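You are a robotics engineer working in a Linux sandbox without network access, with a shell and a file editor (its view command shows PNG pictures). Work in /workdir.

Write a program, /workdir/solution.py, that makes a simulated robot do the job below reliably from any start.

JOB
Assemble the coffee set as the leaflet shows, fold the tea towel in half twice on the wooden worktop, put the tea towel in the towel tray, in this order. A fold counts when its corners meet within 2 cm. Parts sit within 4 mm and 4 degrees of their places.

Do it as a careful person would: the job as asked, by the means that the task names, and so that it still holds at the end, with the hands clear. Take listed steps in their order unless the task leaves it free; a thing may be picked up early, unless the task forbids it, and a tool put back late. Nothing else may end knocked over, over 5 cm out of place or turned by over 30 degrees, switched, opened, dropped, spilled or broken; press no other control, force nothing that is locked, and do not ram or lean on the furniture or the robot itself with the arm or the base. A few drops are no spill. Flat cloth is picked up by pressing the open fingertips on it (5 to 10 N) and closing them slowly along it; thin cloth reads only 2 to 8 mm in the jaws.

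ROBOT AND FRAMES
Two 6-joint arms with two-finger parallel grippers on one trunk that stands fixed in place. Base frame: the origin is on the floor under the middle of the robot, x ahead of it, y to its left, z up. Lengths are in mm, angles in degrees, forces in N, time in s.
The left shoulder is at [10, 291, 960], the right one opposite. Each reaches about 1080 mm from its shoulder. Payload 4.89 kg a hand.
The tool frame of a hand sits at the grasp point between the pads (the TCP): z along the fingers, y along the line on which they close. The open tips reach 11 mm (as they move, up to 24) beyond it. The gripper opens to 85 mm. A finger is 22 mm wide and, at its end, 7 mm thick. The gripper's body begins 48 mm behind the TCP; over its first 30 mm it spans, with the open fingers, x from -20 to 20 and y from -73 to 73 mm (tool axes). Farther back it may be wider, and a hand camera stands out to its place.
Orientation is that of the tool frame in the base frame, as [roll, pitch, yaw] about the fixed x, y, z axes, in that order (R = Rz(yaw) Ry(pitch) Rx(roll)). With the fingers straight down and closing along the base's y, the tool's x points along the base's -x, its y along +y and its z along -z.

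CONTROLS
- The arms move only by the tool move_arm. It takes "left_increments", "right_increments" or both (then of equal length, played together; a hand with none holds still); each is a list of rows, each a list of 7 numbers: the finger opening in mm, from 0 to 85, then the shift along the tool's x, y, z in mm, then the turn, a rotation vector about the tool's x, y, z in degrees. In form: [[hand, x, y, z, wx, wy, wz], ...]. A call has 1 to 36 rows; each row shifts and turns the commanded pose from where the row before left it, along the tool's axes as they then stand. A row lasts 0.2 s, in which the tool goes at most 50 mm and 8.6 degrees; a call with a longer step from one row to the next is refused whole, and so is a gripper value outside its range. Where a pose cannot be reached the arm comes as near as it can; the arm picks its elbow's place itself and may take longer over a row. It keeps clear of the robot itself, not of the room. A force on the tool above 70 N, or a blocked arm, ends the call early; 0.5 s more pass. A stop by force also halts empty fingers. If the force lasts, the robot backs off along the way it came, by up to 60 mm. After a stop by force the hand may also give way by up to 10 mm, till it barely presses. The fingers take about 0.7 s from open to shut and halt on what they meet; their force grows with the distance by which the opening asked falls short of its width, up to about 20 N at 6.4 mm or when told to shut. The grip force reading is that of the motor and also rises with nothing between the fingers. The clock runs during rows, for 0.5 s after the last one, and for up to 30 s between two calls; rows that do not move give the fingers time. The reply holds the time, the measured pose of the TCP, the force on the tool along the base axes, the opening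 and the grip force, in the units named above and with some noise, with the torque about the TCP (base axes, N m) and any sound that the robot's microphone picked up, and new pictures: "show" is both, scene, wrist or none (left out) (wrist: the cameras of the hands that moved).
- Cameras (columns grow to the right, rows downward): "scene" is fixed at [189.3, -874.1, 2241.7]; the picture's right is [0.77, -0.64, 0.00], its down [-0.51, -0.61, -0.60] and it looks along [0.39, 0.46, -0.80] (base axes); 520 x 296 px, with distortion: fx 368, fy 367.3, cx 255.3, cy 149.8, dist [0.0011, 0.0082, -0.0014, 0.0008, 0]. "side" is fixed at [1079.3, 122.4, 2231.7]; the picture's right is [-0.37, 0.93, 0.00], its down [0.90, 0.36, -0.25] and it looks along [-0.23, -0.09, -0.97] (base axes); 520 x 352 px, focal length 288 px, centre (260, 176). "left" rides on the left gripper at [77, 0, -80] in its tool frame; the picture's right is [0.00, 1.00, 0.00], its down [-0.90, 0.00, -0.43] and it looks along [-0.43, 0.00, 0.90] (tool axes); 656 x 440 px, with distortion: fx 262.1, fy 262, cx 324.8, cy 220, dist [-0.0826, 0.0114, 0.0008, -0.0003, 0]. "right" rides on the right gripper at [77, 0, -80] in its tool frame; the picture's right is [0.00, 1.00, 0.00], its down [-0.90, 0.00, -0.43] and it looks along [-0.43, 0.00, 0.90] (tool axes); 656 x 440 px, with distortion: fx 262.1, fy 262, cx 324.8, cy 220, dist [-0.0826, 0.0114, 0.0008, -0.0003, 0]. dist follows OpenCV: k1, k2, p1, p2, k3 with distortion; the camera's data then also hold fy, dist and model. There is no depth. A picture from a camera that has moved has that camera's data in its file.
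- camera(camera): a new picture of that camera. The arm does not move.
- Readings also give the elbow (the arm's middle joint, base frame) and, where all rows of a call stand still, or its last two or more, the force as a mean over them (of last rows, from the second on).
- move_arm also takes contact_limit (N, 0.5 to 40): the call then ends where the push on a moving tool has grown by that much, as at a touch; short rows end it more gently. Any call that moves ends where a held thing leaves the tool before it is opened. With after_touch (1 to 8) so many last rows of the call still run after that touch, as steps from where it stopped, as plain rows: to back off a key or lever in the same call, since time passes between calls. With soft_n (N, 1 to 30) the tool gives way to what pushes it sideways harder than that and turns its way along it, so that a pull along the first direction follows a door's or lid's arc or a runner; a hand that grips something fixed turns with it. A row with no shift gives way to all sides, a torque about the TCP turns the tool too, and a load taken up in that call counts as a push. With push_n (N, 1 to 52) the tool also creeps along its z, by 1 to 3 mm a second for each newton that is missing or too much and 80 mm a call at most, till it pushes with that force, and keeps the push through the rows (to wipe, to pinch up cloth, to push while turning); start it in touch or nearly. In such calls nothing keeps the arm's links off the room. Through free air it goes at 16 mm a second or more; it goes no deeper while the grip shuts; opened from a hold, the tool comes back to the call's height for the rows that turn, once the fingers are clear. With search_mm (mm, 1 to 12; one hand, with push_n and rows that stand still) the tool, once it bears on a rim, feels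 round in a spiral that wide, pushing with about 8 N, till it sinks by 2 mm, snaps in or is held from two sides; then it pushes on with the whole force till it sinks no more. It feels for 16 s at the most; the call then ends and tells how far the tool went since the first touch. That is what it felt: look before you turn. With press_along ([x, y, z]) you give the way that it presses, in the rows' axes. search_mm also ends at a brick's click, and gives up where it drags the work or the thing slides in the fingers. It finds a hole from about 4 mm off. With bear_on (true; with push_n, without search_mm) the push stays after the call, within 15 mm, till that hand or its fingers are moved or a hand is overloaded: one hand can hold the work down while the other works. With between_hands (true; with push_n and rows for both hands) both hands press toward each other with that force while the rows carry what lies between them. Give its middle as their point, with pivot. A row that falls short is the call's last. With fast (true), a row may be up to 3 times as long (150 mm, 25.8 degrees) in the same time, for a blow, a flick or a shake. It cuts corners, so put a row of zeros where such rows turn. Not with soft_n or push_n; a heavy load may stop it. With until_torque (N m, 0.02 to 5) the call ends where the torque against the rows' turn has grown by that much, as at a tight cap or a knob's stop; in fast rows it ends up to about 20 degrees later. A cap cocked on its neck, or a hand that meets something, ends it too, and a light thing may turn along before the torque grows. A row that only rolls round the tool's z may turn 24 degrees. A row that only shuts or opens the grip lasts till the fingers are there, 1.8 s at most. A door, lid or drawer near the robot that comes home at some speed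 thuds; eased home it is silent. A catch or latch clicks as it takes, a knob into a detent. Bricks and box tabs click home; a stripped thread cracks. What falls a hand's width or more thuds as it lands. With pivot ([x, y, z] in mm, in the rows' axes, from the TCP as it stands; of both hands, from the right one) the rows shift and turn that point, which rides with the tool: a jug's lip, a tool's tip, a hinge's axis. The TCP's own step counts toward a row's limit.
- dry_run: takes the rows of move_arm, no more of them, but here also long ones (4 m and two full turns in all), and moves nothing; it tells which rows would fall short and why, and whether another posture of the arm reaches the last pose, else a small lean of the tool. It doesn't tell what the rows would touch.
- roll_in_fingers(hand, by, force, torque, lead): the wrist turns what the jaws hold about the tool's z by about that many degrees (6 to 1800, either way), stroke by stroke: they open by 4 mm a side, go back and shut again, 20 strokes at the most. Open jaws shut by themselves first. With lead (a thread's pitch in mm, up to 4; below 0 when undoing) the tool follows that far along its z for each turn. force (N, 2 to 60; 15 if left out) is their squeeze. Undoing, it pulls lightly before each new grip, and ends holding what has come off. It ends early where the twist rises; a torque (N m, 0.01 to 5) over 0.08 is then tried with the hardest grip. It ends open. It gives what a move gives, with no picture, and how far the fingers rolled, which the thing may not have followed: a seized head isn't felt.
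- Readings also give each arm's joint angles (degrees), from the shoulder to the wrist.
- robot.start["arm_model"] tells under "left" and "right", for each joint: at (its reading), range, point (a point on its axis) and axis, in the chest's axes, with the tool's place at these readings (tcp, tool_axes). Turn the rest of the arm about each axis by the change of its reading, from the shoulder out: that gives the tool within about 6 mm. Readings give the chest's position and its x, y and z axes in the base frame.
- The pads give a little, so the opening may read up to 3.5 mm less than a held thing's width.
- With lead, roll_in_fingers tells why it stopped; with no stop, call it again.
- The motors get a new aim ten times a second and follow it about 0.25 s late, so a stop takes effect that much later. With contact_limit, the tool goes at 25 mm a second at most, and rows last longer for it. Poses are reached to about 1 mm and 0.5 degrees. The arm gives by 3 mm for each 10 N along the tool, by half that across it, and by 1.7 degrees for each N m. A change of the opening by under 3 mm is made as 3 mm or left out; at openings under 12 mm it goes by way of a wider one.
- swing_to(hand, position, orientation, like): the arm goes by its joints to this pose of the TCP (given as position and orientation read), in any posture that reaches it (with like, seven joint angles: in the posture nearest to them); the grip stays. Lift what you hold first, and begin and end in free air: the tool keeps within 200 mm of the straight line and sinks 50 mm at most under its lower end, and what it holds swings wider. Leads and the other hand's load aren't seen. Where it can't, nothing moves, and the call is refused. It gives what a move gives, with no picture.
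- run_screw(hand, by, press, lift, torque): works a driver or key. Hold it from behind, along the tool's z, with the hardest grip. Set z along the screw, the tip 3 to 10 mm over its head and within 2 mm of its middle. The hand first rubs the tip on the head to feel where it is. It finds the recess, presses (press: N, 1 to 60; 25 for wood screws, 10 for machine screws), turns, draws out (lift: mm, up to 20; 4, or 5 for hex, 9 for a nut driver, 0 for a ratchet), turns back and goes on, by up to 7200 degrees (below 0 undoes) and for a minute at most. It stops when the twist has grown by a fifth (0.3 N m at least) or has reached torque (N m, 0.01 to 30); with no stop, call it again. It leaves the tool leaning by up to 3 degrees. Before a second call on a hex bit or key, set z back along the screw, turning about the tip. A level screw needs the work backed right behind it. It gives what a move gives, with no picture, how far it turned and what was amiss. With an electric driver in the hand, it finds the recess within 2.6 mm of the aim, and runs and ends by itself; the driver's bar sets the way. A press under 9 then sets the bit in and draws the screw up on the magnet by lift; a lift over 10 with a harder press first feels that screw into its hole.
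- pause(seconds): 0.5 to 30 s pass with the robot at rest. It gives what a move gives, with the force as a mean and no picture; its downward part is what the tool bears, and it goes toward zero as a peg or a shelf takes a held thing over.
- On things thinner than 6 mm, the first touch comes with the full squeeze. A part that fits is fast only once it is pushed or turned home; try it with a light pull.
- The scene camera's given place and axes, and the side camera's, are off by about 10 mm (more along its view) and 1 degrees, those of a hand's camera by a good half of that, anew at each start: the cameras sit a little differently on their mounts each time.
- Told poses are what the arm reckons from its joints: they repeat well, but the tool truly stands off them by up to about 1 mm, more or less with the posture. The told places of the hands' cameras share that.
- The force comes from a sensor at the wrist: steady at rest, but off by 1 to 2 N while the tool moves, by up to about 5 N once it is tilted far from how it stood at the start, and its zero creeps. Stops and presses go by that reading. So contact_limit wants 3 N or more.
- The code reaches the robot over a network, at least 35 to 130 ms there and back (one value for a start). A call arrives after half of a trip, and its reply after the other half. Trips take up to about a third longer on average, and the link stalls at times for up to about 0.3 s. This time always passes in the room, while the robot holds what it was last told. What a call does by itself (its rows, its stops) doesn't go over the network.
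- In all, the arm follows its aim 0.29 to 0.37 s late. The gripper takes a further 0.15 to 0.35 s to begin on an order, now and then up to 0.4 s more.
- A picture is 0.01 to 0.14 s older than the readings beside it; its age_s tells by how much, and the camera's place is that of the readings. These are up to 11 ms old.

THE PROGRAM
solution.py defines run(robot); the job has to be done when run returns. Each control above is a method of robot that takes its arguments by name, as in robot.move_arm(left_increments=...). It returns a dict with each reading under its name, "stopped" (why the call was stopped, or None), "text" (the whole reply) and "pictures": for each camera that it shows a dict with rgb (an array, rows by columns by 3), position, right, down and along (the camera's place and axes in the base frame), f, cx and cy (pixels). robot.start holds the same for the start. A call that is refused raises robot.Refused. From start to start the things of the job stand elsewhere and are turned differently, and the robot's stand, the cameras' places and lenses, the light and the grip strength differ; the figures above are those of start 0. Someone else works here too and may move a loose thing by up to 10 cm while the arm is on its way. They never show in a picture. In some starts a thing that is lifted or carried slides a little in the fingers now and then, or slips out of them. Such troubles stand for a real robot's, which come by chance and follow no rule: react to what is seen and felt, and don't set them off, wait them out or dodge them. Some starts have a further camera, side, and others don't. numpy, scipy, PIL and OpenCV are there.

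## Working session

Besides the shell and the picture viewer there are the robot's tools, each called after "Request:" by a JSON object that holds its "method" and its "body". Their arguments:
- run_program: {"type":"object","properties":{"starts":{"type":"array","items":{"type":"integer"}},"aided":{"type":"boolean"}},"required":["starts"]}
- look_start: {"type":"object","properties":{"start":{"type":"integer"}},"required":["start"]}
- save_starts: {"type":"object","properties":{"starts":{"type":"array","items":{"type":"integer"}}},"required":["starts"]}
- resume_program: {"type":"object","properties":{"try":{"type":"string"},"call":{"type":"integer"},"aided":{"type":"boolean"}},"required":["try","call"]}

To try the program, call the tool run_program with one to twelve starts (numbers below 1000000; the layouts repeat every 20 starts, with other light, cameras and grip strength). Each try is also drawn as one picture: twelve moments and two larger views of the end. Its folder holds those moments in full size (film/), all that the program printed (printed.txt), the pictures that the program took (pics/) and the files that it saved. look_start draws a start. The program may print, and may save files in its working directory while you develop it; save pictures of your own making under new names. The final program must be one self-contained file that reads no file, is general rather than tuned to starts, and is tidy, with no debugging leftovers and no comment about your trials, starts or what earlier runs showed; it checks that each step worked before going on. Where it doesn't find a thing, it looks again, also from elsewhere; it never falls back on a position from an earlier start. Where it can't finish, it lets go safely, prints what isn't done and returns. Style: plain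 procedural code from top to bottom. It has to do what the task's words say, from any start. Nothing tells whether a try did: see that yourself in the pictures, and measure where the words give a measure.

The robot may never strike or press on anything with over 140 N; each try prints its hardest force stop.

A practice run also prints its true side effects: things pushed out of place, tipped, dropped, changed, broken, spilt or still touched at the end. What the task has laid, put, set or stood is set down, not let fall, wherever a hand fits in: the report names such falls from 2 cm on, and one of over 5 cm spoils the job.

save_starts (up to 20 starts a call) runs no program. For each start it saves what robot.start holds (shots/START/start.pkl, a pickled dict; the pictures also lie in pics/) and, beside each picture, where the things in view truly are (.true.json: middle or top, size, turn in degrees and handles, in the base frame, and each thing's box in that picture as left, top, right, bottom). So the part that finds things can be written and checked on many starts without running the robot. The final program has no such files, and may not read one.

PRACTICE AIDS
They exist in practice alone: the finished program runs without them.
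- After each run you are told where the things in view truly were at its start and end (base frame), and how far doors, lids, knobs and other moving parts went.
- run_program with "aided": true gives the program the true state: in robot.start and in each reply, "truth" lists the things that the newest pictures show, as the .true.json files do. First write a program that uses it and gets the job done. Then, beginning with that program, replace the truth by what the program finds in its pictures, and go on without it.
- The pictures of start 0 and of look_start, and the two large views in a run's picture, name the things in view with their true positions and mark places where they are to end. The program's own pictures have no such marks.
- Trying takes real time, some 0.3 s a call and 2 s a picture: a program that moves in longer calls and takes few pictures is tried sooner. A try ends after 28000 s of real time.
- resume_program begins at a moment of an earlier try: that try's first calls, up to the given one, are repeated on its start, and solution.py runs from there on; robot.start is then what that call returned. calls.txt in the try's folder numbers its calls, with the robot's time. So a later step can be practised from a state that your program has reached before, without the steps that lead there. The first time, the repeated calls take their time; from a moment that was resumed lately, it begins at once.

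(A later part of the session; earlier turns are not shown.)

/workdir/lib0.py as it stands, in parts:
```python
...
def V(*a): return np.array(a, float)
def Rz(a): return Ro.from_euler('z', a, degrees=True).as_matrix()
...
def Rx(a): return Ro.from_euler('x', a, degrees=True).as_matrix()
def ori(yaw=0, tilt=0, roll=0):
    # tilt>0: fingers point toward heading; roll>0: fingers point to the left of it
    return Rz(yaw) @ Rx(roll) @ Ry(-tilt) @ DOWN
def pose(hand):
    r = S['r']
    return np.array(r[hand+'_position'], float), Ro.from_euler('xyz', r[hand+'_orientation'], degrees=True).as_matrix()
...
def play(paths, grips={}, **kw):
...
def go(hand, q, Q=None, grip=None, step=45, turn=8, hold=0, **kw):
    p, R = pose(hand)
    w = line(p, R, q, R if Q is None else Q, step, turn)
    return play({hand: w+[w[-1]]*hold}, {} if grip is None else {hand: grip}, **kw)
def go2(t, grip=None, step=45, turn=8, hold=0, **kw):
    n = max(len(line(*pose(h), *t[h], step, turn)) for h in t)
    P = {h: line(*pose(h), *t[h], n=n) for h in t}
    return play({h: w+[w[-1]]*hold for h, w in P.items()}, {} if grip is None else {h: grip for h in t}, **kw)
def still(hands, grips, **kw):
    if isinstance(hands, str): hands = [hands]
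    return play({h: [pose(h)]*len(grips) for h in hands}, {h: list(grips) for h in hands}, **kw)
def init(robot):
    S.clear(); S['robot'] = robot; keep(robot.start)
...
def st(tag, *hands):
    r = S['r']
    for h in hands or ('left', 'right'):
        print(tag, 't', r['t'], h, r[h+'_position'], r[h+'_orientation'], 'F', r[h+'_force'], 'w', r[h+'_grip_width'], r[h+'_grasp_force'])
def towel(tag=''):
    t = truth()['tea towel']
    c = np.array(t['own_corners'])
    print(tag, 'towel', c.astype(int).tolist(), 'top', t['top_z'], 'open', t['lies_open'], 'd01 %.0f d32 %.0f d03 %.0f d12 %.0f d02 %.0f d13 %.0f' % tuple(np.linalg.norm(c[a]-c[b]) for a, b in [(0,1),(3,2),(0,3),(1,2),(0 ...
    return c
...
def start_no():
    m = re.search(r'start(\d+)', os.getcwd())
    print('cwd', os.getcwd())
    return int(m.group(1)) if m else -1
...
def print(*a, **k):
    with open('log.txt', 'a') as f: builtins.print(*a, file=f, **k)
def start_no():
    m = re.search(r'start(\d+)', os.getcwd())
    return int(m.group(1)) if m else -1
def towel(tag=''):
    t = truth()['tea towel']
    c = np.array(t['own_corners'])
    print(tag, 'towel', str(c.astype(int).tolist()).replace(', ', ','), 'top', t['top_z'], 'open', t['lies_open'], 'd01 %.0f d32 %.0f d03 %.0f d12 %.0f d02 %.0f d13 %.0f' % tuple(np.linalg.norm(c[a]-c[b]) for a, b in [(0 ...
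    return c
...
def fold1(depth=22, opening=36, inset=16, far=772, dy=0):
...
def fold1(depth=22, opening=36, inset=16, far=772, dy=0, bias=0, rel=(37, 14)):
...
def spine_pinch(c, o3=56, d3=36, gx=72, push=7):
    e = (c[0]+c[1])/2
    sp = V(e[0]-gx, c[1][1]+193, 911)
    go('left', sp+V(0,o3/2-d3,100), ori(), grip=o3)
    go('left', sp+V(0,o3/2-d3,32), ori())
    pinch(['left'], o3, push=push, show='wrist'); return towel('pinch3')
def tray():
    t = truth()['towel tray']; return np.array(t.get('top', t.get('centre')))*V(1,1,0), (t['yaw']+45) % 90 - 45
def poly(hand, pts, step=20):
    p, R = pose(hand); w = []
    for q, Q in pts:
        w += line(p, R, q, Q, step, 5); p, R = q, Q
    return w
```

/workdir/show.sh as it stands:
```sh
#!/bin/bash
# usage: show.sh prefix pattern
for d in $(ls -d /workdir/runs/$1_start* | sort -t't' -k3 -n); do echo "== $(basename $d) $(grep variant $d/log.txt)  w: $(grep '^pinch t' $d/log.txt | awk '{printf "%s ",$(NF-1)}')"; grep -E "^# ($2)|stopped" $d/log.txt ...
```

```bash
cd /workdir; ./show.sh 008 'fold1|fold2|pinch3|end'
```

```text
== 008_start6 # variant 0 0 0 low 70  w: 3.6 2.9 7.6 5.8 6.5 
# fold1 c1(766,-130,1) c0(+9,+2,10) c3-c2(-6,-1,11) c2(780,273) top 16 max 9
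# fold2 c1(765,-109,1) c0(+8,+1,10) c3(-10,-22,13) c2(-119,+143,19) top 42 max 198
# pinch3 c1(766,-86,1) c0(+8,+1,10) c3(-11,-21,13) c2(-117,+144,13) top 43 max 196
# end c1(821,383,6) c0(+15,+9,14) c3(-5,-11,9) c2(-64,+135,9) top 45 max 157
== 008_start26 # variant 1 10 0 low 70  w: 1.9 1.9 6.7 6.7 3.6 
# fold1 c1(771,-131,1) c0(-11,-11,11) c3-c2(+9,-13,10) c2(777,271) top 16 max 16
# fold2 c1(771,-109,1) c0(-6,-11,11) c3(-16,-13,9) c2(-16,+33,10) top 23 max 46
# pinch3 c1(772,-87,1) c0(-6,-11,11) c3(-16,-13,9) c2(-15,+38,10) top 23 max 51
# end c1(844,395,5) c0(-3,-8,15) c3(-12,-10,11) c2(-16,+41,13) top 36 max 51
== 008_start46 # variant 2 14 0 low 100  w: 2.5 2.5 7.1 5.6 6.8 
# fold1 c1(770,-130,1) c0(-13,-13,11) c3-c2(+16,-17,11) c2(771,273) top 16 max 23
# fold2 c1(771,-110,1) c0(-7,-14,9) c3(-13,-11,7) c2(-26,+34,14) top 26 max 52
# pinch3 c1(770,-94,1) c0(-7,-14,9) c3(-13,-11,7) c2(-25,+34,14) top 27 max 51
# end c1(834,380,5) c0(-11,-12,17) c3(-13,+2,10) c2(-27,+7,21) top 36 max 28
== 008_start66 # variant 3 10 25 low 50  w: 2.4 4.0 7.6 3.1 6.5 
# fold1 c1(770,-130,1) c0(-9,-10,11) c3-c2(+9,-13,11) c2(775,273) top 16 max 16
# fold2 c1(771,-109,1) c0(-4,-10,11) c3(-19,-15,12) c2(-18,+30,14) top 24 max 45
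# pinch3 c1(771,-86,1) c0(-4,-10,10) c3(-18,-15,12) c2(-18,+29,14) top 26 max 44
# end c1(834,381,5) c0(+2,+4,15) c3(-12,-4,12) c2(-14,+44,19) top 30 max 48
== 008_start86 # variant 4 14 25 low 70  w: 2.7 2.7 4.3 4.9 3.2 
# fold1 c1(771,-128,1) c0(-16,-12,10) c3-c2(+8,-21,16) c2(770,275) top 16 max 22
# fold2 c1(775,-103,1) c0(-12,-13,9) c3(-5,-12,26) c2(-16,+18,17) top 26 max 32
stopped: stopped in row 8 (left hand): the held thing left the tool; the commanded pose is now the measured one
# pinch3 c1(774,-84,1) c0(-10,-13,9) c3(-5,-6,26) c2(-15,+25,16) top 27 max 38
# end c1(843,388,5) c0(-4,-9,12) c3(-1,-3,26) c2(-14,+31,19) top 26 max 41
== 008_start106 # variant 5 10 0 low 130  w: 4.0 3.6 4.0 7.2 8.5 
# fold1 c1(769,-132,1) c0(-9,-11,11) c3-c2(+12,-14,11) c2(777,271) top 16 max 18
# fold2 c1(771,-114,1) c0(-5,-11,9) c3(-8,-5,12) c2(-15,+18,26) top 31 max 31
# pinch3 c1(771,-95,1) c0(-5,-12,9) c3(-8,-6,12) c2(-15,+17,26) top 31 max 31
# end c1(833,388,5) c0(+0,-10,11) c3(-4,-4,11) c2(-5,+7,19) top 29 max 18
== 008_start126 # variant 6 0 0 hang 70  w: 2.9 2.9 5.8 5.0 8.3 
# fold1 c1(767,-125,1) c0(+4,+1,10) c3-c2(-6,-4,14) c2(773,278) top 15 max 7
# fold2 c1(765,-105,1) c0(+5,+1,10) c3(-10,-12,9) c2(+0,+8,22) top 22 max 22
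# pinch3 c1(764,-84,1) c0(+5,+1,10) c3(-10,-12,9) c2(+1,+8,21) top 25 max 23
# end c1(712,401,5) c0(-1,-7,14) c3(-14,+20,12) c2(+1,+3,26) top 27 max 30
== 008_start146 # variant 7 10 0 hang 70  w: 2.0 2.0 6.0 4.4 8.0 
# fold1 c1(770,-132,1) c0(-10,-9,11) c3-c2(+7,-12,11) c2(777,271) top 16 max 14
# fold2 c1(768,-110,1) c0(-4,-10,10) c3(-14,-14,7) c2(-14,+22,16) top 23 max 36
# pinch3 c1(769,-88,1) c0(-4,-9,10) c3(-15,-13,7) c2(-14,+24,15) top 24 max 37
# end c1(713,388,5) c0(-11,+4,15) c3(-19,+26,10) c2(-13,+22,23) top 28 max 32
== 008_start166 # variant 8 14 0 hang 100  w: 3.2 2.9 5.1 4.8 6.7 
# fold1 c1(773,-131,1) c0(-18,-15,10) c3-c2(+16,-18,11) c2(774,271) top 15 max 24
# fold2 c1(775,-101,1) c0(-12,-16,11) c3(-22,+63,30) c2(-28,+63,6) top 33 max 81
# pinch3 c1(776,-79,1) c0(-12,-15,11) c3(-23,+67,25) c2(-29,+65,6) top 31 max 83
# end c1(754,390,5) c0(-56,-8,13) c3(-62,+11,8) c2(-71,+18,16) top 22 max 73
== 008_start186 # variant 9 10 25 hang 100  w: 2.9 2.9 8.3 5.1 7.7 
# fold1 c1(769,-126,1) c0(-13,-10,11) c3-c2(+5,-18,17) c2(769,277) top 17 max 19
# fold2 c1(768,-99,1) c0(-8,-11,9) c3(-6,-12,26) c2(-15,+23,10) top 26 max 36
# pinch3 c1(765,-78,1) c0(-9,-11,9) c3(-7,-11,26) c2(-15,+24,10) top 26 max 36
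stopped: stopped in row 9 (left hand): the held thing left the tool; the commanded pose is now the measured one
# end c1(739,39,3) c0(-99,-6,1) c3(-86,-43,1) c2(-39,-19,7) top 67 max 99
== 008_start206 # variant 10 18 0 low 85  w: 2.0 2.0 6.8 6.4 6.4 
# fold1 c1(770,-135,1) c0(-20,-17,10) c3-c2(+23,-22,10) c2(771,268) top 14 max 32
# fold2 c1(767,-104,1) c0(-13,-18,11) c3(-24,-21,7) c2(-34,+23,13) top 24 max 46
# pinch3 c1(767,-85,1) c0(-14,-18,11) c3(-25,-21,7) c2(-34,+24,12) top 26 max 47
# end c1(839,382,5) c0(-9,-15,14) c3(-20,-14,11) c2(-31,+35,16) top 29 max 55
== 008_start226 # variant 11 18 25 hang 130  w: 2.3 3.0 7.6 5.3 3.0 
# fold1 c1(769,-134,1) c0(-24,-18,9) c3-c2(+24,-24,10) c2(770,269) top 14 max 34
# fold2 c1(771,-103,1) c0(-17,-19,12) c3(-24,+40,38) c2(-39,+46,6) top 38 max 69
# pinch3 c1(773,-79,1) c0(-16,-21,10) c3(-23,-26,13) c2(-37,+29,9) top 28 max 57
# end c1(713,367,5) c0(-25,+10,8) c3(-29,+20,7) c2(-40,+47,6) top 24 max 62
```

```bash
cd /workdir; ls runs/008_start26/pics/*_left.png | xargs -n1 basename | tr '\n' ' '; cat > crop.py <<'E'
import sys,cv2,numpy as np
out,cols,sc,x0,y0,x1,y1=sys.argv[1],int(sys.argv[2]),float(sys.argv[3]),*map(int,sys.argv[4:8])
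T=[]
for f in sys.argv[8:]:
    im=cv2.imread(f)[::-1,::-1][y0:y1,x0:x1]
    im=cv2.resize(im,None,fx=sc,fy=sc,interpolation=cv2.INTER_CUBIC)
    cv2.putText(im,f.split('/')[-3][4:]+' '+f.split('/')[-1][:5],(3,14),0,0.5,(0,255,255)); T.append(im)
while len(T)%cols: T.append(T[0]*0)
cv2.imwrite(out,np.vstack([np.hstack(T[i:i+cols]) for i in range(0,len(T),cols)]))
E
python3 crop.py tmp/m.png 4 1.5 190 180 510 410 $(for s in 6 26 46 66 86 106 126 146 166 186 206 226; do ls runs/008_start$s/pics/*_left.png | sed -n 6p; done)
```

```text
000_left.png 007_left.png 012_left.png 017_left.png 019_left.png 023_left.png 028_left.png 030_left.png 031_left.png 034_left.png 
```

View /workdir/tmp/m.png

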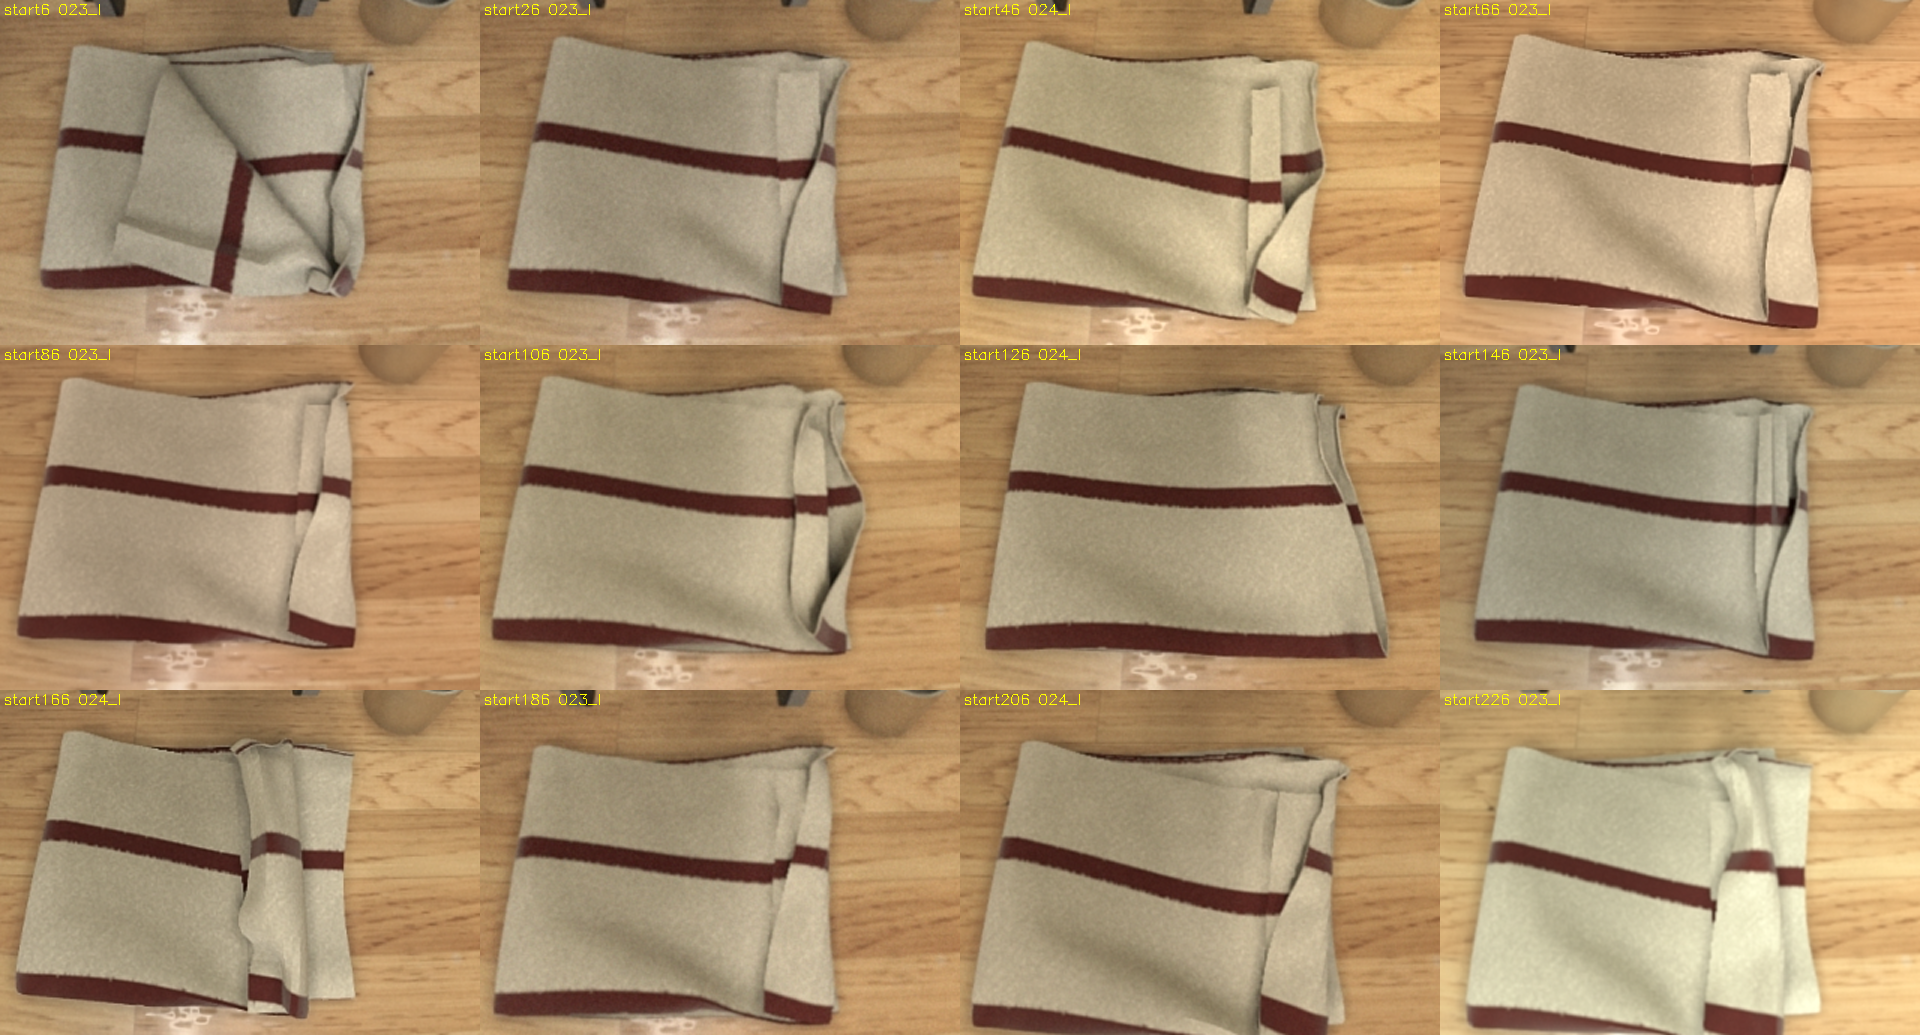

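```bash
cd /workdir; cat >> lib0.py <<'E'
def pinch(H, opening, push=7, show='none', n=6, shut=0):
    still(H, [opening]*3, push_n=push)
    g = list(np.linspace(opening, shut, n+1))[1:] + [shut]*4
    P = {}
    for h in H:
        p, R = pose(h)
        P[h] = [(p + R[:,0]*0.15*(-1)**k, R) for k in range(len(g))]
    r = play(P, {h: g for h in H}, push_n=push, show=show); st('pinch', *H)
    return r
def fold2(d2=30, gap=10, tA=36, psi=0, push=7, roll=0, rel=0, hi=140, gxl=20, gxr=128, shut=0, zend=917, out=(0,-15,100), opn=36):
    go2({'left': (V(740,260,1080), ori()), 'right': (V(600,-30,1080), ori(0, tA))}, grip=44, show='wrist'); c = towel('fold1')
    H = ['left', 'right']
    gx = {'left': gxl, 'right': gxr}
    off = c[2][1]-c[3][1]
    o2 = d2+off+gap
    def tip(h, p, r=0):
        Q = Rx(-r) @ (ori(psi, tA) if h == 'right' else ori(-psi))
        return p - Q[:,2]*24 + V(0, 0, 6 if h == 'right' else 0), Q
    e = (c[2]+c[3])/2
    a = {h: V(e[0]-gx[h], c[3][1]-(d2-o2/2), 911) for h in H}
    a['right'][1] += off/2
    go2({h: tip(h, a[h]+V(0,0,80)) for h in H}, grip=o2)
    go2({h: tip(h, a[h]+V(0,0,6)) for h in H})
    pinch(H, o2, push=push, show='wrist', shut=shut); c = towel('pinch2')
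    e = (c[0]+c[1])/2
    b = {h: V(e[0]-gx[h], c[1][1]+30+rel, zend) for h in H}
    def arc(h, s):
        t = np.pi*s
        m = (a[h]+b[h])/2; e = (b[h]-a[h])/2
        return tip(h, m - e*np.cos(t) + V(0,0,8+hi*np.sin(t)), roll*s)
    play({h: [arc(h, s) for s in np.linspace(0.02, 0.98, 30)] for h in H}, show='wrist'); towel('down2')
    still(H, [opn], show='wrist')
    go2({h: (pose(h)[0]+V(*out), pose(h)[1]) for h in H}, step=20)
    go2({'right': (V(500,-230,1100), ori()), 'left': (V(730,-20,1070), ori())}, grip=56, show='wrist'); c = towel('fold2')
    return c
def low_transfer(h=130):
    tr, yaw = tray()
    p, Q = pose('left')
    T = lambda x, y, z: tr + Rz(yaw) @ V(x, y, 0) + V(0, 0, 934+z)
    Q1 = ori(yaw)
    play({'left': poly('left', [(p+V(0,20,35), Q), (T(0,-230,h*0.7), Q1), (T(0,-150,h), Q1), (T(0,-40,h), Q1)])}, show='both'); towel('rim')
    play({'left': poly('left', [(T(0,50,(h+30)/2), Q1), (T(0,97,22), Q1)], 12)}, show='both'); towel('laid')
    still(['left'], [24])
    go('left', pose('left')[0]+V(0,0,120), step=20)
    go('left', V(tr[0]+30, tr[1], 1080), ori(), grip=85, show='wrist'); towel('end')
E
cat > body.py <<'E'
def run(robot):
    init(robot)
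    v = (start_no()//20) % 12
    d2, shut, zend, h = [(14,0,917,130), (18,0,917,130), (22,0,917,130), (26,0,917,110), (14,10,917,130), (18,10,917,150), (22,10,917,150), (26,10,917,110),
         (22,14,917,130), (18,0,940,130), (22,0,940,150), (26,0,940,130)][v]
    print('# variant', v, d2, shut, zend, h)
    fold1(dy=-25, bias=6, rel=(28,22))
    c = fold2(d2=d2, shut=shut, zend=zend)
    spine_pinch(c)
    low_transfer(h)
E
cat lib0.py body.py > solution.py
```

```text
(no output)
```

Request:
{"method": "run_program", "body": {"starts": [6,26,46,66,86,106,126,146,166,186,206,226], "aided": true}}

```text
start 6: the program ran to its end; ended at 75 s after 26 calls; force stops 0; side effects: none; picture: runs/009_start6/film.png
truly, at the start (base frame, mm): serving board middle [795.0, -364.0, 916.0], turned -99.0 degrees; tasting glass middle [906.0, -289.0, 945.0], turned -164.0 degrees; filter saucer middle [816.0, -512.0, 919.0], turned 9.0 degrees; filter chamber middle [808.0, -159.0, 936.0], turned 131.0 degrees; filter press middle [692.0, -501.0, 931.0], turned 27.0 degrees; filter lid middle [898.0, -374.0, 923.0], turned -174.0 degrees; milk pot middle [658.0, -427.0, 932.0], turned -5.0 degrees; tea towel middle [870.0, 101.0, 911.0], its own corners [[712.0, -104.0, 911.0], [1013.0, -107.0, 911.0], [1022.0, 296.0, 911.0], [721.0, 298.0, 911.0]], 100% lying open; wooden worktop top [890.0, -9.0, 910.0], turned -90.0 degrees; towel tray top [762.0, 459.0, 914.0], turned -91.0 degrees
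truly, at the end (base frame, mm): serving board middle [795.0, -364.0, 916.0], turned -99.0 degrees; tasting glass middle [906.0, -289.0, 945.0], turned -164.0 degrees; filter saucer middle [816.0, -512.0, 919.0], turned 9.0 degrees; filter chamber middle [808.0, -159.0, 936.0], turned 131.0 degrees; filter press middle [692.0, -501.0, 931.0], turned 27.0 degrees; filter lid middle [898.0, -374.0, 923.0], turned -174.0 degrees; milk pot middle [658.0, -427.0, 932.0], turned -5.0 degrees; tea towel middle [768.0, 488.0, 919.0], its own corners [[837.0, 384.0, 925.0], [833.0, 390.0, 915.0], [824.0, 396.0, 938.0], [826.0, 397.0, 924.0]], 25% lying open; wooden worktop top [890.0, -9.0, 910.0], turned -90.0 degrees; towel tray top [762.0, 460.0, 914.0], turned -91.0 degrees; towel tray middle [762.0, 460.0, 925.0], turned -91.0 degrees; washing-up liquid middle [1120.0, 380.0, 1022.0], turned -90.0 degrees
truly, parts that move: top sink unit drawer slides from 0 (shut) to 475 (open) mm: 0 at the start, 0 to 0 on the way, 0 at the end; second sink unit drawer slides from 0 (shut) to 475 (open) mm: 0 at the start, 0 to 0 on the way, 0 at the end; tap lever turns from 0 (shut) to 40 (open) degrees: 0 at the start, 0 to 0 on the way, 0 at the end; tap spout turns from 0 (shut) to 60 (open) degrees: 0 at the start, 0 to 0 on the way, 0 at the end

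start 26: the program ran to its end; ended at 81 s after 26 calls; force stops 0; side effects: none; picture: runs/009_start26/film.png
truly, at the start (base frame, mm): serving board middle [795.0, -364.0, 916.0], turned -99.0 degrees; tasting glass middle [906.0, -289.0, 945.0], turned -164.0 degrees; filter saucer middle [816.0, -512.0, 919.0], turned 9.0 degrees; filter chamber middle [808.0, -159.0, 936.0], turned 131.0 degrees; filter press middle [692.0, -501.0, 931.0], turned 27.0 degrees; filter lid middle [898.0, -374.0, 923.0], turned -174.0 degrees; milk pot middle [658.0, -427.0, 932.0], turned -5.0 degrees; tea towel middle [870.0, 101.0, 911.0], its own corners [[712.0, -104.0, 911.0], [1013.0, -107.0, 911.0], [1022.0, 296.0, 911.0], [721.0, 298.0, 911.0]], 100% lying open; wooden worktop top [890.0, -9.0, 910.0], turned -90.0 degrees; towel tray top [762.0, 459.0, 914.0], turned -91.0 degrees
truly, at the end (base frame, mm): serving board middle [795.0, -364.0, 916.0], turned -99.0 degrees; tasting glass middle [906.0, -289.0, 945.0], turned -164.0 degrees; filter saucer middle [816.0, -512.0, 919.0], turned 9.0 degrees; filter chamber middle [808.0, -159.0, 936.0], turned 131.0 degrees; filter press middle [692.0, -501.0, 931.0], turned 27.0 degrees; filter lid middle [898.0, -374.0, 923.0], turned -174.0 degrees; milk pot middle [658.0, -427.0, 932.0], turned -5.0 degrees; tea towel middle [764.0, 485.0, 919.0], its own corners [[839.0, 385.0, 918.0], [833.0, 392.0, 915.0], [822.0, 396.0, 934.0], [831.0, 382.0, 918.0]], 26% lying open; wooden worktop top [890.0, -9.0, 910.0], turned -90.0 degrees; towel tray top [762.0, 460.0, 914.0], turned -91.0 degrees; towel tray middle [762.0, 460.0, 925.0], turned -91.0 degrees; washing-up liquid middle [1120.0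, 380.0, 1022.0], turned -90.0 degrees
truly, parts that move: top sink unit drawer slides from 0 (shut) to 475 (open) mm: 0 at the start, 0 to 0 on the way, 0 at the end; second sink unit drawer slides from 0 (shut) to 475 (open) mm: 0 at the start, 0 to 0 on the way, 0 at the end; tap lever turns from 0 (shut) to 40 (open) degrees: 0 at the start, 0 to 0 on the way, 0 at the end; tap spout turns from 0 (shut) to 60 (open) degrees: 0 at the start, 0 to 0 on the way, 0 at the end

start 46: the program ran to its end; ended at 73 s after 26 calls; force stops 0; side effects: none; picture: runs/009_start46/film.png
truly, at the start (base frame, mm): serving board middle [795.0, -364.0, 916.0], turned -99.0 degrees; tasting glass middle [906.0, -289.0, 945.0], turned -164.0 degrees; filter saucer middle [816.0, -512.0, 919.0], turned 9.0 degrees; filter chamber middle [808.0, -159.0, 936.0], turned 131.0 degrees; filter press middle [692.0, -501.0, 931.0], turned 27.0 degrees; filter lid middle [898.0, -374.0, 923.0], turned -174.0 degrees; milk pot middle [658.0, -427.0, 932.0], turned -5.0 degrees; tea towel middle [870.0, 101.0, 911.0], its own corners [[712.0, -104.0, 911.0], [1013.0, -107.0, 911.0], [1022.0, 296.0, 911.0], [721.0, 298.0, 911.0]], 100% lying open; wooden worktop top [890.0, -9.0, 910.0], turned -90.0 degrees; towel tray top [762.0, 459.0, 914.0], turned -91.0 degrees
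truly, at the end (base frame, mm): serving board middle [795.0, -364.0, 916.0], turned -99.0 degrees; tasting glass middle [906.0, -289.0, 945.0], turned -164.0 degrees; filter saucer middle [816.0, -512.0, 919.0], turned 9.0 degrees; filter chamber middle [808.0, -159.0, 936.0], turned 131.0 degrees; filter press middle [692.0, -501.0, 931.0], turned 27.0 degrees; filter lid middle [898.0, -374.0, 923.0], turned -174.0 degrees; milk pot middle [658.0, -427.0, 932.0], turned -5.0 degrees; tea towel middle [757.0, 478.0, 919.0], its own corners [[817.0, 376.0, 925.0], [815.0, 379.0, 915.0], [806.0, 396.0, 938.0], [805.0, 370.0, 922.0]], 25% lying open; wooden worktop top [890.0, -9.0, 910.0], turned -90.0 degrees; towel tray top [762.0, 459.0, 914.0], turned -91.0 degrees; towel tray middle [762.0, 459.0, 925.0], turned -91.0 degrees; washing-up liquid middle [1120.0, 380.0, 1022.0], turned -90.0 degrees
truly, parts that move: top sink unit drawer slides from 0 (shut) to 475 (open) mm: 0 at the start, 0 to 0 on the way, 0 at the end; second sink unit drawer slides from 0 (shut) to 475 (open) mm: 0 at the start, 0 to 0 on the way, 0 at the end; tap lever turns from 0 (shut) to 40 (open) degrees: 0 at the start, 0 to 0 on the way, 0 at the end; tap spout turns from 0 (shut) to 60 (open) degrees: 0 at the start, 0 to 0 on the way, 0 at the end

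start 66: the program ran to its end; ended at 84 s after 26 calls; force stops 0; side effects: none; picture: runs/009_start66/film.png
truly, at the start (base frame, mm): serving board middle [795.0, -364.0, 916.0], turned -99.0 degrees; tasting glass middle [906.0, -289.0, 945.0], turned -164.0 degrees; filter saucer middle [816.0, -512.0, 919.0], turned 9.0 degrees; filter chamber middle [808.0, -159.0, 936.0], turned 131.0 degrees; filter press middle [692.0, -501.0, 931.0], turned 27.0 degrees; filter lid middle [898.0, -374.0, 923.0], turned -174.0 degrees; milk pot middle [658.0, -427.0, 932.0], turned -5.0 degrees; tea towel middle [870.0, 101.0, 911.0], its own corners [[712.0, -104.0, 911.0], [1013.0, -107.0, 911.0], [1022.0, 296.0, 911.0], [721.0, 298.0, 911.0]], 100% lying open; wooden worktop top [890.0, -9.0, 910.0], turned -90.0 degrees; towel tray top [762.0, 459.0, 914.0], turned -91.0 degrees
truly, at the end (base frame, mm): serving board middle [795.0, -364.0, 916.0], turned -99.0 degrees; tasting glass middle [906.0, -289.0, 945.0], turned -164.0 degrees; filter saucer middle [816.0, -512.0, 919.0], turned 9.0 degrees; filter chamber middle [808.0, -159.0, 936.0], turned 131.0 degrees; filter press middle [692.0, -501.0, 931.0], turned 27.0 degrees; filter lid middle [898.0, -374.0, 923.0], turned -174.0 degrees; milk pot middle [658.0, -427.0, 932.0], turned -5.0 degrees; tea towel middle [768.0, 477.0, 919.0], its own corners [[833.0, 376.0, 927.0], [833.0, 382.0, 915.0], [825.0, 380.0, 922.0], [816.0, 433.0, 926.0]], 25% lying open; wooden worktop top [890.0, -9.0, 910.0], turned -90.0 degrees; towel tray top [762.0, 459.0, 914.0], turned -91.0 degrees; towel tray middle [762.0, 459.0, 925.0], turned -91.0 degrees; washing-up liquid middle [1120.0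, 380.0, 1022.0], turned -90.0 degrees
truly, parts that move: top sink unit drawer slides from 0 (shut) to 475 (open) mm: 0 at the start, 0 to 0 on the way, 0 at the end; second sink unit drawer slides from 0 (shut) to 475 (open) mm: 0 at the start, 0 to 0 on the way, 0 at the end; tap lever turns from 0 (shut) to 40 (open) degrees: 0 at the start, 0 to 0 on the way, 0 at the end; tap spout turns from 0 (shut) to 60 (open) degrees: 0 at the start, 0 to 0 on the way, 0 at the end

start 86: the program ran to its end; ended at 72 s after 26 calls; force stops 0; side effects: none; picture: runs/009_start86/film.png
truly, at the start (base frame, mm): serving board middle [795.0, -364.0, 916.0], turned -99.0 degrees; tasting glass middle [906.0, -289.0, 945.0], turned -164.0 degrees; filter saucer middle [816.0, -512.0, 919.0], turned 9.0 degrees; filter chamber middle [808.0, -159.0, 936.0], turned 131.0 degrees; filter press middle [692.0, -501.0, 931.0], turned 27.0 degrees; filter lid middle [898.0, -374.0, 923.0], turned -174.0 degrees; milk pot middle [658.0, -427.0, 932.0], turned -5.0 degrees; tea towel middle [870.0, 101.0, 911.0], its own corners [[712.0, -104.0, 911.0], [1013.0, -107.0, 911.0], [1022.0, 296.0, 911.0], [721.0, 298.0, 911.0]], 100% lying open; wooden worktop top [890.0, -9.0, 910.0], turned -90.0 degrees; towel tray top [762.0, 459.0, 914.0], turned -91.0 degrees
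truly, at the end (base frame, mm): serving board middle [795.0, -364.0, 916.0], turned -99.0 degrees; tasting glass middle [906.0, -289.0, 945.0], turned -164.0 degrees; filter saucer middle [816.0, -512.0, 919.0], turned 9.0 degrees; filter chamber middle [808.0, -159.0, 936.0], turned 131.0 degrees; filter press middle [692.0, -501.0, 931.0], turned 27.0 degrees; filter lid middle [898.0, -374.0, 923.0], turned -174.0 degrees; milk pot middle [658.0, -427.0, 932.0], turned -5.0 degrees; tea towel middle [781.0, 505.0, 924.0], its own corners [[829.0, 381.0, 925.0], [832.0, 387.0, 915.0], [879.0, 515.0, 916.0], [791.0, 394.0, 919.0]], 26% lying open; wooden worktop top [890.0, -9.0, 910.0], turned -90.0 degrees; towel tray top [762.0, 459.0, 914.0], turned -91.0 degrees; towel tray middle [762.0, 459.0, 925.0], turned -91.0 degrees; washing-up liquid middle [1120.0, 380.0, 1022.0], turned -90.0 degrees
truly, parts that move: top sink unit drawer slides from 0 (shut) to 475 (open) mm: 0 at the start, 0 to 0 on the way, 0 at the end; second sink unit drawer slides from 0 (shut) to 475 (open) mm: 0 at the start, 0 to 0 on the way, 0 at the end; tap lever turns from 0 (shut) to 40 (open) degrees: 0 at the start, 0 to 0 on the way, 0 at the end; tap spout turns from 0 (shut) to 60 (open) degrees: 0 at the start, 0 to 0 on the way, 0 at the end

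start 106: the program ran to its end; ended at 72 s after 26 calls; force stops 0; side effects: none; picture: runs/009_start106/film.png
truly, at the start (base frame, mm): serving board middle [795.0, -364.0, 916.0], turned -99.0 degrees; tasting glass middle [906.0, -289.0, 945.0], turned -164.0 degrees; filter saucer middle [816.0, -512.0, 919.0], turned 9.0 degrees; filter chamber middle [808.0, -159.0, 936.0], turned 131.0 degrees; filter press middle [692.0, -501.0, 931.0], turned 27.0 degrees; filter lid middle [898.0, -374.0, 923.0], turned -174.0 degrees; milk pot middle [658.0, -427.0, 932.0], turned -5.0 degrees; tea towel middle [870.0, 101.0, 911.0], its own corners [[712.0, -104.0, 911.0], [1013.0, -107.0, 911.0], [1022.0, 296.0, 911.0], [721.0, 298.0, 911.0]], 100% lying open; wooden worktop top [890.0, -9.0, 910.0], turned -90.0 degrees; towel tray top [762.0, 459.0, 914.0], turned -91.0 degrees
truly, at the end (base frame, mm): serving board middle [795.0, -364.0, 916.0], turned -99.0 degrees; tasting glass middle [906.0, -289.0, 945.0], turned -164.0 degrees; filter saucer middle [816.0, -512.0, 919.0], turned 9.0 degrees; filter chamber middle [808.0, -159.0, 936.0], turned 131.0 degrees; filter press middle [692.0, -501.0, 931.0], turned 27.0 degrees; filter lid middle [898.0, -374.0, 923.0], turned -174.0 degrees; milk pot middle [658.0, -427.0, 932.0], turned -5.0 degrees; tea towel middle [776.0, 514.0, 923.0], its own corners [[824.0, 386.0, 924.0], [818.0, 391.0, 915.0], [868.0, 438.0, 915.0], [800.0, 467.0, 926.0]], 26% lying open; wooden worktop top [890.0, -9.0, 910.0], turned -90.0 degrees; towel tray top [762.0, 460.0, 914.0], turned -91.0 degrees; towel tray middle [762.0, 460.0, 925.0], turned -91.0 degrees; washing-up liquid middle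 [1120.0, 380.0, 1022.0], turned -90.0 degrees
truly, parts that move: top sink unit drawer slides from 0 (shut) to 475 (open) mm: 0 at the start, 0 to 0 on the way, 0 at the end; second sink unit drawer slides from 0 (shut) to 475 (open) mm: 0 at the start, 0 to 0 on the way, 0 at the end; tap lever turns from 0 (shut) to 40 (open) degrees: 0 at the start, 0 to 0 on the way, 0 at the end; tap spout turns from 0 (shut) to 60 (open) degrees: 0 at the start, 0 to 0 on the way, 0 at the end

start 126: the program ran to its end; ended at 67 s after 26 calls; force stops 0; side effects: none; picture: runs/009_start126/film.png
truly, at the start (base frame, mm): serving board middle [795.0, -364.0, 916.0], turned -99.0 degrees; tasting glass middle [906.0, -289.0, 945.0], turned -164.0 degrees; filter saucer middle [816.0, -512.0, 919.0], turned 9.0 degrees; filter chamber middle [808.0, -159.0, 936.0], turned 131.0 degrees; filter press middle [692.0, -501.0, 931.0], turned 27.0 degrees; filter lid middle [898.0, -374.0, 923.0], turned -174.0 degrees; milk pot middle [658.0, -427.0, 932.0], turned -5.0 degrees; tea towel middle [870.0, 101.0, 911.0], its own corners [[712.0, -104.0, 911.0], [1013.0, -107.0, 911.0], [1022.0, 296.0, 911.0], [721.0, 298.0, 911.0]], 100% lying open; wooden worktop top [890.0, -9.0, 910.0], turned -90.0 degrees; towel tray top [762.0, 459.0, 914.0], turned -91.0 degrees
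truly, at the end (base frame, mm): serving board middle [795.0, -364.0, 916.0], turned -99.0 degrees; tasting glass middle [906.0, -289.0, 945.0], turned -164.0 degrees; filter saucer middle [816.0, -512.0, 919.0], turned 9.0 degrees; filter chamber middle [808.0, -159.0, 936.0], turned 131.0 degrees; filter press middle [692.0, -501.0, 931.0], turned 27.0 degrees; filter lid middle [898.0, -374.0, 923.0], turned -174.0 degrees; milk pot middle [658.0, -427.0, 932.0], turned -5.0 degrees; tea towel middle [783.0, 510.0, 924.0], its own corners [[830.0, 388.0, 925.0], [831.0, 395.0, 915.0], [853.0, 531.0, 915.0], [809.0, 401.0, 927.0]], 25% lying open; wooden worktop top [890.0, -9.0, 910.0], turned -90.0 degrees; towel tray top [762.0, 459.0, 914.0], turned -91.0 degrees; towel tray middle [762.0, 459.0, 925.0], turned -91.0 degrees; washing-up liquid middle [1120.0, 380.0, 1022.0], turned -90.0 degrees
truly, parts that move: top sink unit drawer slides from 0 (shut) to 475 (open) mm: 0 at the start, 0 to 0 on the way, 0 at the end; second sink unit drawer slides from 0 (shut) to 475 (open) mm: 0 at the start, 0 to 0 on the way, 0 at the end; tap lever turns from 0 (shut) to 40 (open) degrees: 0 at the start, 0 to 0 on the way, 0 at the end; tap spout turns from 0 (shut) to 60 (open) degrees: 0 at the start, 0 to 0 on the way, 0 at the end

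start 146: the program ran to its end; ended at 72 s after 26 calls; force stops 0; side effects: none; picture: runs/009_start146/film.png
truly, at the start (base frame, mm): serving board middle [795.0, -364.0, 916.0], turned -99.0 degrees; tasting glass middle [906.0, -289.0, 945.0], turned -164.0 degrees; filter saucer middle [816.0, -512.0, 919.0], turned 9.0 degrees; filter chamber middle [808.0, -159.0, 936.0], turned 131.0 degrees; filter press middle [692.0, -501.0, 931.0], turned 27.0 degrees; filter lid middle [898.0, -374.0, 923.0], turned -174.0 degrees; milk pot middle [658.0, -427.0, 932.0], turned -5.0 degrees; tea towel middle [870.0, 101.0, 911.0], its own corners [[712.0, -104.0, 911.0], [1013.0, -107.0, 911.0], [1022.0, 296.0, 911.0], [721.0, 298.0, 911.0]], 100% lying open; wooden worktop top [890.0, -9.0, 910.0], turned -90.0 degrees; towel tray top [762.0, 459.0, 914.0], turned -91.0 degrees
truly, at the end (base frame, mm): serving board middle [795.0, -364.0, 916.0], turned -99.0 degrees; tasting glass middle [906.0, -289.0, 945.0], turned -164.0 degrees; filter saucer middle [816.0, -512.0, 919.0], turned 9.0 degrees; filter chamber middle [808.0, -159.0, 936.0], turned 131.0 degrees; filter press middle [692.0, -501.0, 931.0], turned 27.0 degrees; filter lid middle [898.0, -374.0, 923.0], turned -174.0 degrees; milk pot middle [658.0, -427.0, 932.0], turned -5.0 degrees; tea towel middle [772.0, 506.0, 926.0], its own corners [[811.0, 380.0, 925.0], [810.0, 385.0, 915.0], [850.0, 509.0, 916.0], [781.0, 395.0, 923.0]], 24% lying open; wooden worktop top [890.0, -9.0, 910.0], turned -90.0 degrees; towel tray top [762.0, 459.0, 914.0], turned -91.0 degrees; towel tray middle [762.0, 459.0, 925.0], turned -91.0 degrees; washing-up liquid middle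 [1120.0, 380.0, 1022.0], turned -90.0 degrees
truly, parts that move: top sink unit drawer slides from 0 (shut) to 475 (open) mm: 0 at the start, 0 to 0 on the way, 0 at the end; second sink unit drawer slides from 0 (shut) to 475 (open) mm: 0 at the start, 0 to 0 on the way, 0 at the end; tap lever turns from 0 (shut) to 40 (open) degrees: 0 at the start, 0 to 0 on the way, 0 at the end; tap spout turns from 0 (shut) to 60 (open) degrees: 0 at the start, 0 to 0 on the way, 0 at the end

start 166: the program ran to its end; ended at 78 s after 26 calls; force stops 0; side effects: none; picture: runs/009_start166/film.png
truly, at the start (base frame, mm): serving board middle [795.0, -364.0, 916.0], turned -99.0 degrees; tasting glass middle [906.0, -289.0, 945.0], turned -164.0 degrees; filter saucer middle [816.0, -512.0, 919.0], turned 9.0 degrees; filter chamber middle [808.0, -159.0, 936.0], turned 131.0 degrees; filter press middle [692.0, -501.0, 931.0], turned 27.0 degrees; filter lid middle [898.0, -374.0, 923.0], turned -174.0 degrees; milk pot middle [658.0, -427.0, 932.0], turned -5.0 degrees; tea towel middle [870.0, 101.0, 911.0], its own corners [[712.0, -104.0, 911.0], [1013.0, -107.0, 911.0], [1022.0, 296.0, 911.0], [721.0, 298.0, 911.0]], 100% lying open; wooden worktop top [890.0, -9.0, 910.0], turned -90.0 degrees; towel tray top [762.0, 459.0, 914.0], turned -91.0 degrees
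truly, at the end (base frame, mm): serving board middle [795.0, -364.0, 916.0], turned -99.0 degrees; tasting glass middle [906.0, -289.0, 945.0], turned -164.0 degrees; filter saucer middle [816.0, -512.0, 919.0], turned 9.0 degrees; filter chamber middle [808.0, -159.0, 936.0], turned 131.0 degrees; filter press middle [692.0, -501.0, 931.0], turned 27.0 degrees; filter lid middle [898.0, -374.0, 923.0], turned -174.0 degrees; milk pot middle [658.0, -427.0, 932.0], turned -5.0 degrees; tea towel middle [764.0, 479.0, 918.0], its own corners [[814.0, 384.0, 931.0], [822.0, 389.0, 922.0], [808.0, 356.0, 926.0], [825.0, 366.0, 916.0]], 28% lying open; wooden worktop top [890.0, -9.0, 910.0], turned -90.0 degrees; towel tray top [762.0, 459.0, 914.0], turned -91.0 degrees; towel tray middle [762.0, 459.0, 925.0], turned -91.0 degrees; washing-up liquid middle [1120.0, 380.0, 1022.0], turned -90.0 degrees
truly, parts that move: top sink unit drawer slides from 0 (shut) to 475 (open) mm: 0 at the start, 0 to 0 on the way, 0 at the end; second sink unit drawer slides from 0 (shut) to 475 (open) mm: 0 at the start, 0 to 0 on the way, 0 at the end; tap lever turns from 0 (shut) to 40 (open) degrees: 0 at the start, 0 to 0 on the way, 0 at the end; tap spout turns from 0 (shut) to 60 (open) degrees: 0 at the start, 0 to 0 on the way, 0 at the end

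start 186: the program ran to its end; ended at 78 s after 26 calls; force stops 0; side effects: none; picture: runs/009_start186/film.png
truly, at the start (base frame, mm): serving board middle [795.0, -364.0, 916.0], turned -99.0 degrees; tasting glass middle [906.0, -289.0, 945.0], turned -164.0 degrees; filter saucer middle [816.0, -512.0, 919.0], turned 9.0 degrees; filter chamber middle [808.0, -159.0, 936.0], turned 131.0 degrees; filter press middle [692.0, -501.0, 931.0], turned 27.0 degrees; filter lid middle [898.0, -374.0, 923.0], turned -174.0 degrees; milk pot middle [658.0, -427.0, 932.0], turned -5.0 degrees; tea towel middle [870.0, 101.0, 911.0], its own corners [[712.0, -104.0, 911.0], [1013.0, -107.0, 911.0], [1022.0, 296.0, 911.0], [721.0, 298.0, 911.0]], 100% lying open; wooden worktop top [890.0, -9.0, 910.0], turned -90.0 degrees; towel tray top [762.0, 459.0, 914.0], turned -91.0 degrees
truly, at the end (base frame, mm): serving board middle [795.0, -364.0, 916.0], turned -99.0 degrees; tasting glass middle [906.0, -289.0, 945.0], turned -164.0 degrees; filter saucer middle [816.0, -512.0, 919.0], turned 9.0 degrees; filter chamber middle [808.0, -159.0, 936.0], turned 131.0 degrees; filter press middle [692.0, -501.0, 931.0], turned 27.0 degrees; filter lid middle [898.0, -374.0, 923.0], turned -174.0 degrees; milk pot middle [658.0, -427.0, 932.0], turned -5.0 degrees; tea towel middle [760.0, 476.0, 918.0], its own corners [[833.0, 376.0, 918.0], [822.0, 379.0, 915.0], [826.0, 388.0, 936.0], [827.0, 376.0, 927.0]], 26% lying open; wooden worktop top [890.0, -9.0, 910.0], turned -90.0 degrees; towel tray top [762.0, 459.0, 914.0], turned -91.0 degrees; towel tray middle [762.0, 459.0, 925.0], turned -91.0 degrees; washing-up liquid middle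 [1120.0, 380.0, 1022.0], turned -90.0 degrees
truly, parts that move: top sink unit drawer slides from 0 (shut) to 475 (open) mm: 0 at the start, 0 to 0 on the way, 0 at the end; second sink unit drawer slides from 0 (shut) to 475 (open) mm: 0 at the start, 0 to 0 on the way, 0 at the end; tap lever turns from 0 (shut) to 40 (open) degrees: 0 at the start, 0 to 0 on the way, 0 at the end; tap spout turns from 0 (shut) to 60 (open) degrees: 0 at the start, 0 to 0 on the way, 0 at the end

start 206: the program ran to its end; ended at 79 s after 26 calls; force stops 0; side effects: none; picture: runs/009_start206/film.png
truly, at the start (base frame, mm): serving board middle [795.0, -364.0, 916.0], turned -99.0 degrees; tasting glass middle [906.0, -289.0, 945.0], turned -164.0 degrees; filter saucer middle [816.0, -512.0, 919.0], turned 9.0 degrees; filter chamber middle [808.0, -159.0, 936.0], turned 131.0 degrees; filter press middle [692.0, -501.0, 931.0], turned 27.0 degrees; filter lid middle [898.0, -374.0, 923.0], turned -174.0 degrees; milk pot middle [658.0, -427.0, 932.0], turned -5.0 degrees; tea towel middle [870.0, 101.0, 911.0], its own corners [[712.0, -104.0, 911.0], [1013.0, -107.0, 911.0], [1022.0, 296.0, 911.0], [721.0, 298.0, 911.0]], 100% lying open; wooden worktop top [890.0, -9.0, 910.0], turned -90.0 degrees; towel tray top [762.0, 459.0, 914.0], turned -91.0 degrees
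truly, at the end (base frame, mm): serving board middle [795.0, -364.0, 916.0], turned -99.0 degrees; tasting glass middle [906.0, -289.0, 945.0], turned -164.0 degrees; filter saucer middle [816.0, -512.0, 919.0], turned 9.0 degrees; filter chamber middle [808.0, -159.0, 936.0], turned 131.0 degrees; filter press middle [692.0, -501.0, 931.0], turned 27.0 degrees; filter lid middle [898.0, -374.0, 923.0], turned -174.0 degrees; milk pot middle [658.0, -427.0, 932.0], turned -5.0 degrees; tea towel middle [760.0, 479.0, 919.0], its own corners [[836.0, 389.0, 917.0], [821.0, 391.0, 915.0], [824.0, 386.0, 932.0], [822.0, 365.0, 916.0]], 27% lying open; wooden worktop top [890.0, -9.0, 910.0], turned -90.0 degrees; towel tray top [763.0, 461.0, 914.0], turned -91.0 degrees; towel tray middle [763.0, 461.0, 925.0], turned -91.0 degrees; washing-up liquid middle [1120.0, 380.0, 1022.0], turned -90.0 degrees
truly, parts that move: top sink unit drawer slides from 0 (shut) to 475 (open) mm: 0 at the start, 0 to 0 on the way, 0 at the end; second sink unit drawer slides from 0 (shut) to 475 (open) mm: 0 at the start, 0 to 0 on the way, 0 at the end; tap lever turns from 0 (shut) to 40 (open) degrees: 0 at the start, 0 to 0 on the way, 0 at the end; tap spout turns from 0 (shut) to 60 (open) degrees: 0 at the start, 0 to 0 on the way, 0 at the end

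start 226: the program ran to its end; ended at 71 s after 26 calls; force stops 0; side effects: none; picture: runs/009_start226/film.png
truly, at the start (base frame, mm): serving board middle [795.0, -364.0, 916.0], turned -99.0 degrees; tasting glass middle [906.0, -289.0, 945.0], turned -164.0 degrees; filter saucer middle [816.0, -512.0, 919.0], turned 9.0 degrees; filter chamber middle [808.0, -159.0, 936.0], turned 131.0 degrees; filter press middle [692.0, -501.0, 931.0], turned 27.0 degrees; filter lid middle [898.0, -374.0, 923.0], turned -174.0 degrees; milk pot middle [658.0, -427.0, 932.0], turned -5.0 degrees; tea towel middle [870.0, 101.0, 911.0], its own corners [[712.0, -104.0, 911.0], [1013.0, -107.0, 911.0], [1022.0, 296.0, 911.0], [721.0, 298.0, 911.0]], 100% lying open; wooden worktop top [890.0, -9.0, 910.0], turned -90.0 degrees; towel tray top [762.0, 459.0, 914.0], turned -91.0 degrees
truly, at the end (base frame, mm): serving board middle [795.0, -364.0, 916.0], turned -99.0 degrees; tasting glass middle [906.0, -289.0, 945.0], turned -164.0 degrees; filter saucer middle [816.0, -512.0, 919.0], turned 9.0 degrees; filter chamber middle [808.0, -159.0, 936.0], turned 131.0 degrees; filter press middle [692.0, -501.0, 931.0], turned 27.0 degrees; filter lid middle [898.0, -374.0, 923.0], turned -174.0 degrees; milk pot middle [658.0, -427.0, 932.0], turned -5.0 degrees; tea towel middle [757.0, 468.0, 918.0], its own corners [[831.0, 380.0, 918.0], [827.0, 390.0, 915.0], [809.0, 360.0, 936.0], [809.0, 354.0, 917.0]], 28% lying open; wooden worktop top [890.0, -9.0, 910.0], turned -90.0 degrees; towel tray top [762.0, 460.0, 914.0], turned -91.0 degrees; towel tray middle [762.0, 460.0, 925.0], turned -91.0 degrees; washing-up liquid middle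 [1120.0, 380.0, 1022.0], turned -90.0 degrees
truly, parts that move: top sink unit drawer slides from 0 (shut) to 475 (open) mm: 0 at the start, 0 to 0 on the way, 0 at the end; second sink unit drawer slides from 0 (shut) to 475 (open) mm: 0 at the start, 0 to 0 on the way, 0 at the end; tap lever turns from 0 (shut) to 40 (open) degrees: 0 at the start, 0 to 0 on the way, 0 at the end; tap spout turns from 0 (shut) to 60 (open) degrees: 0 at the start, 0 to 0 on the way, 0 at the end
```

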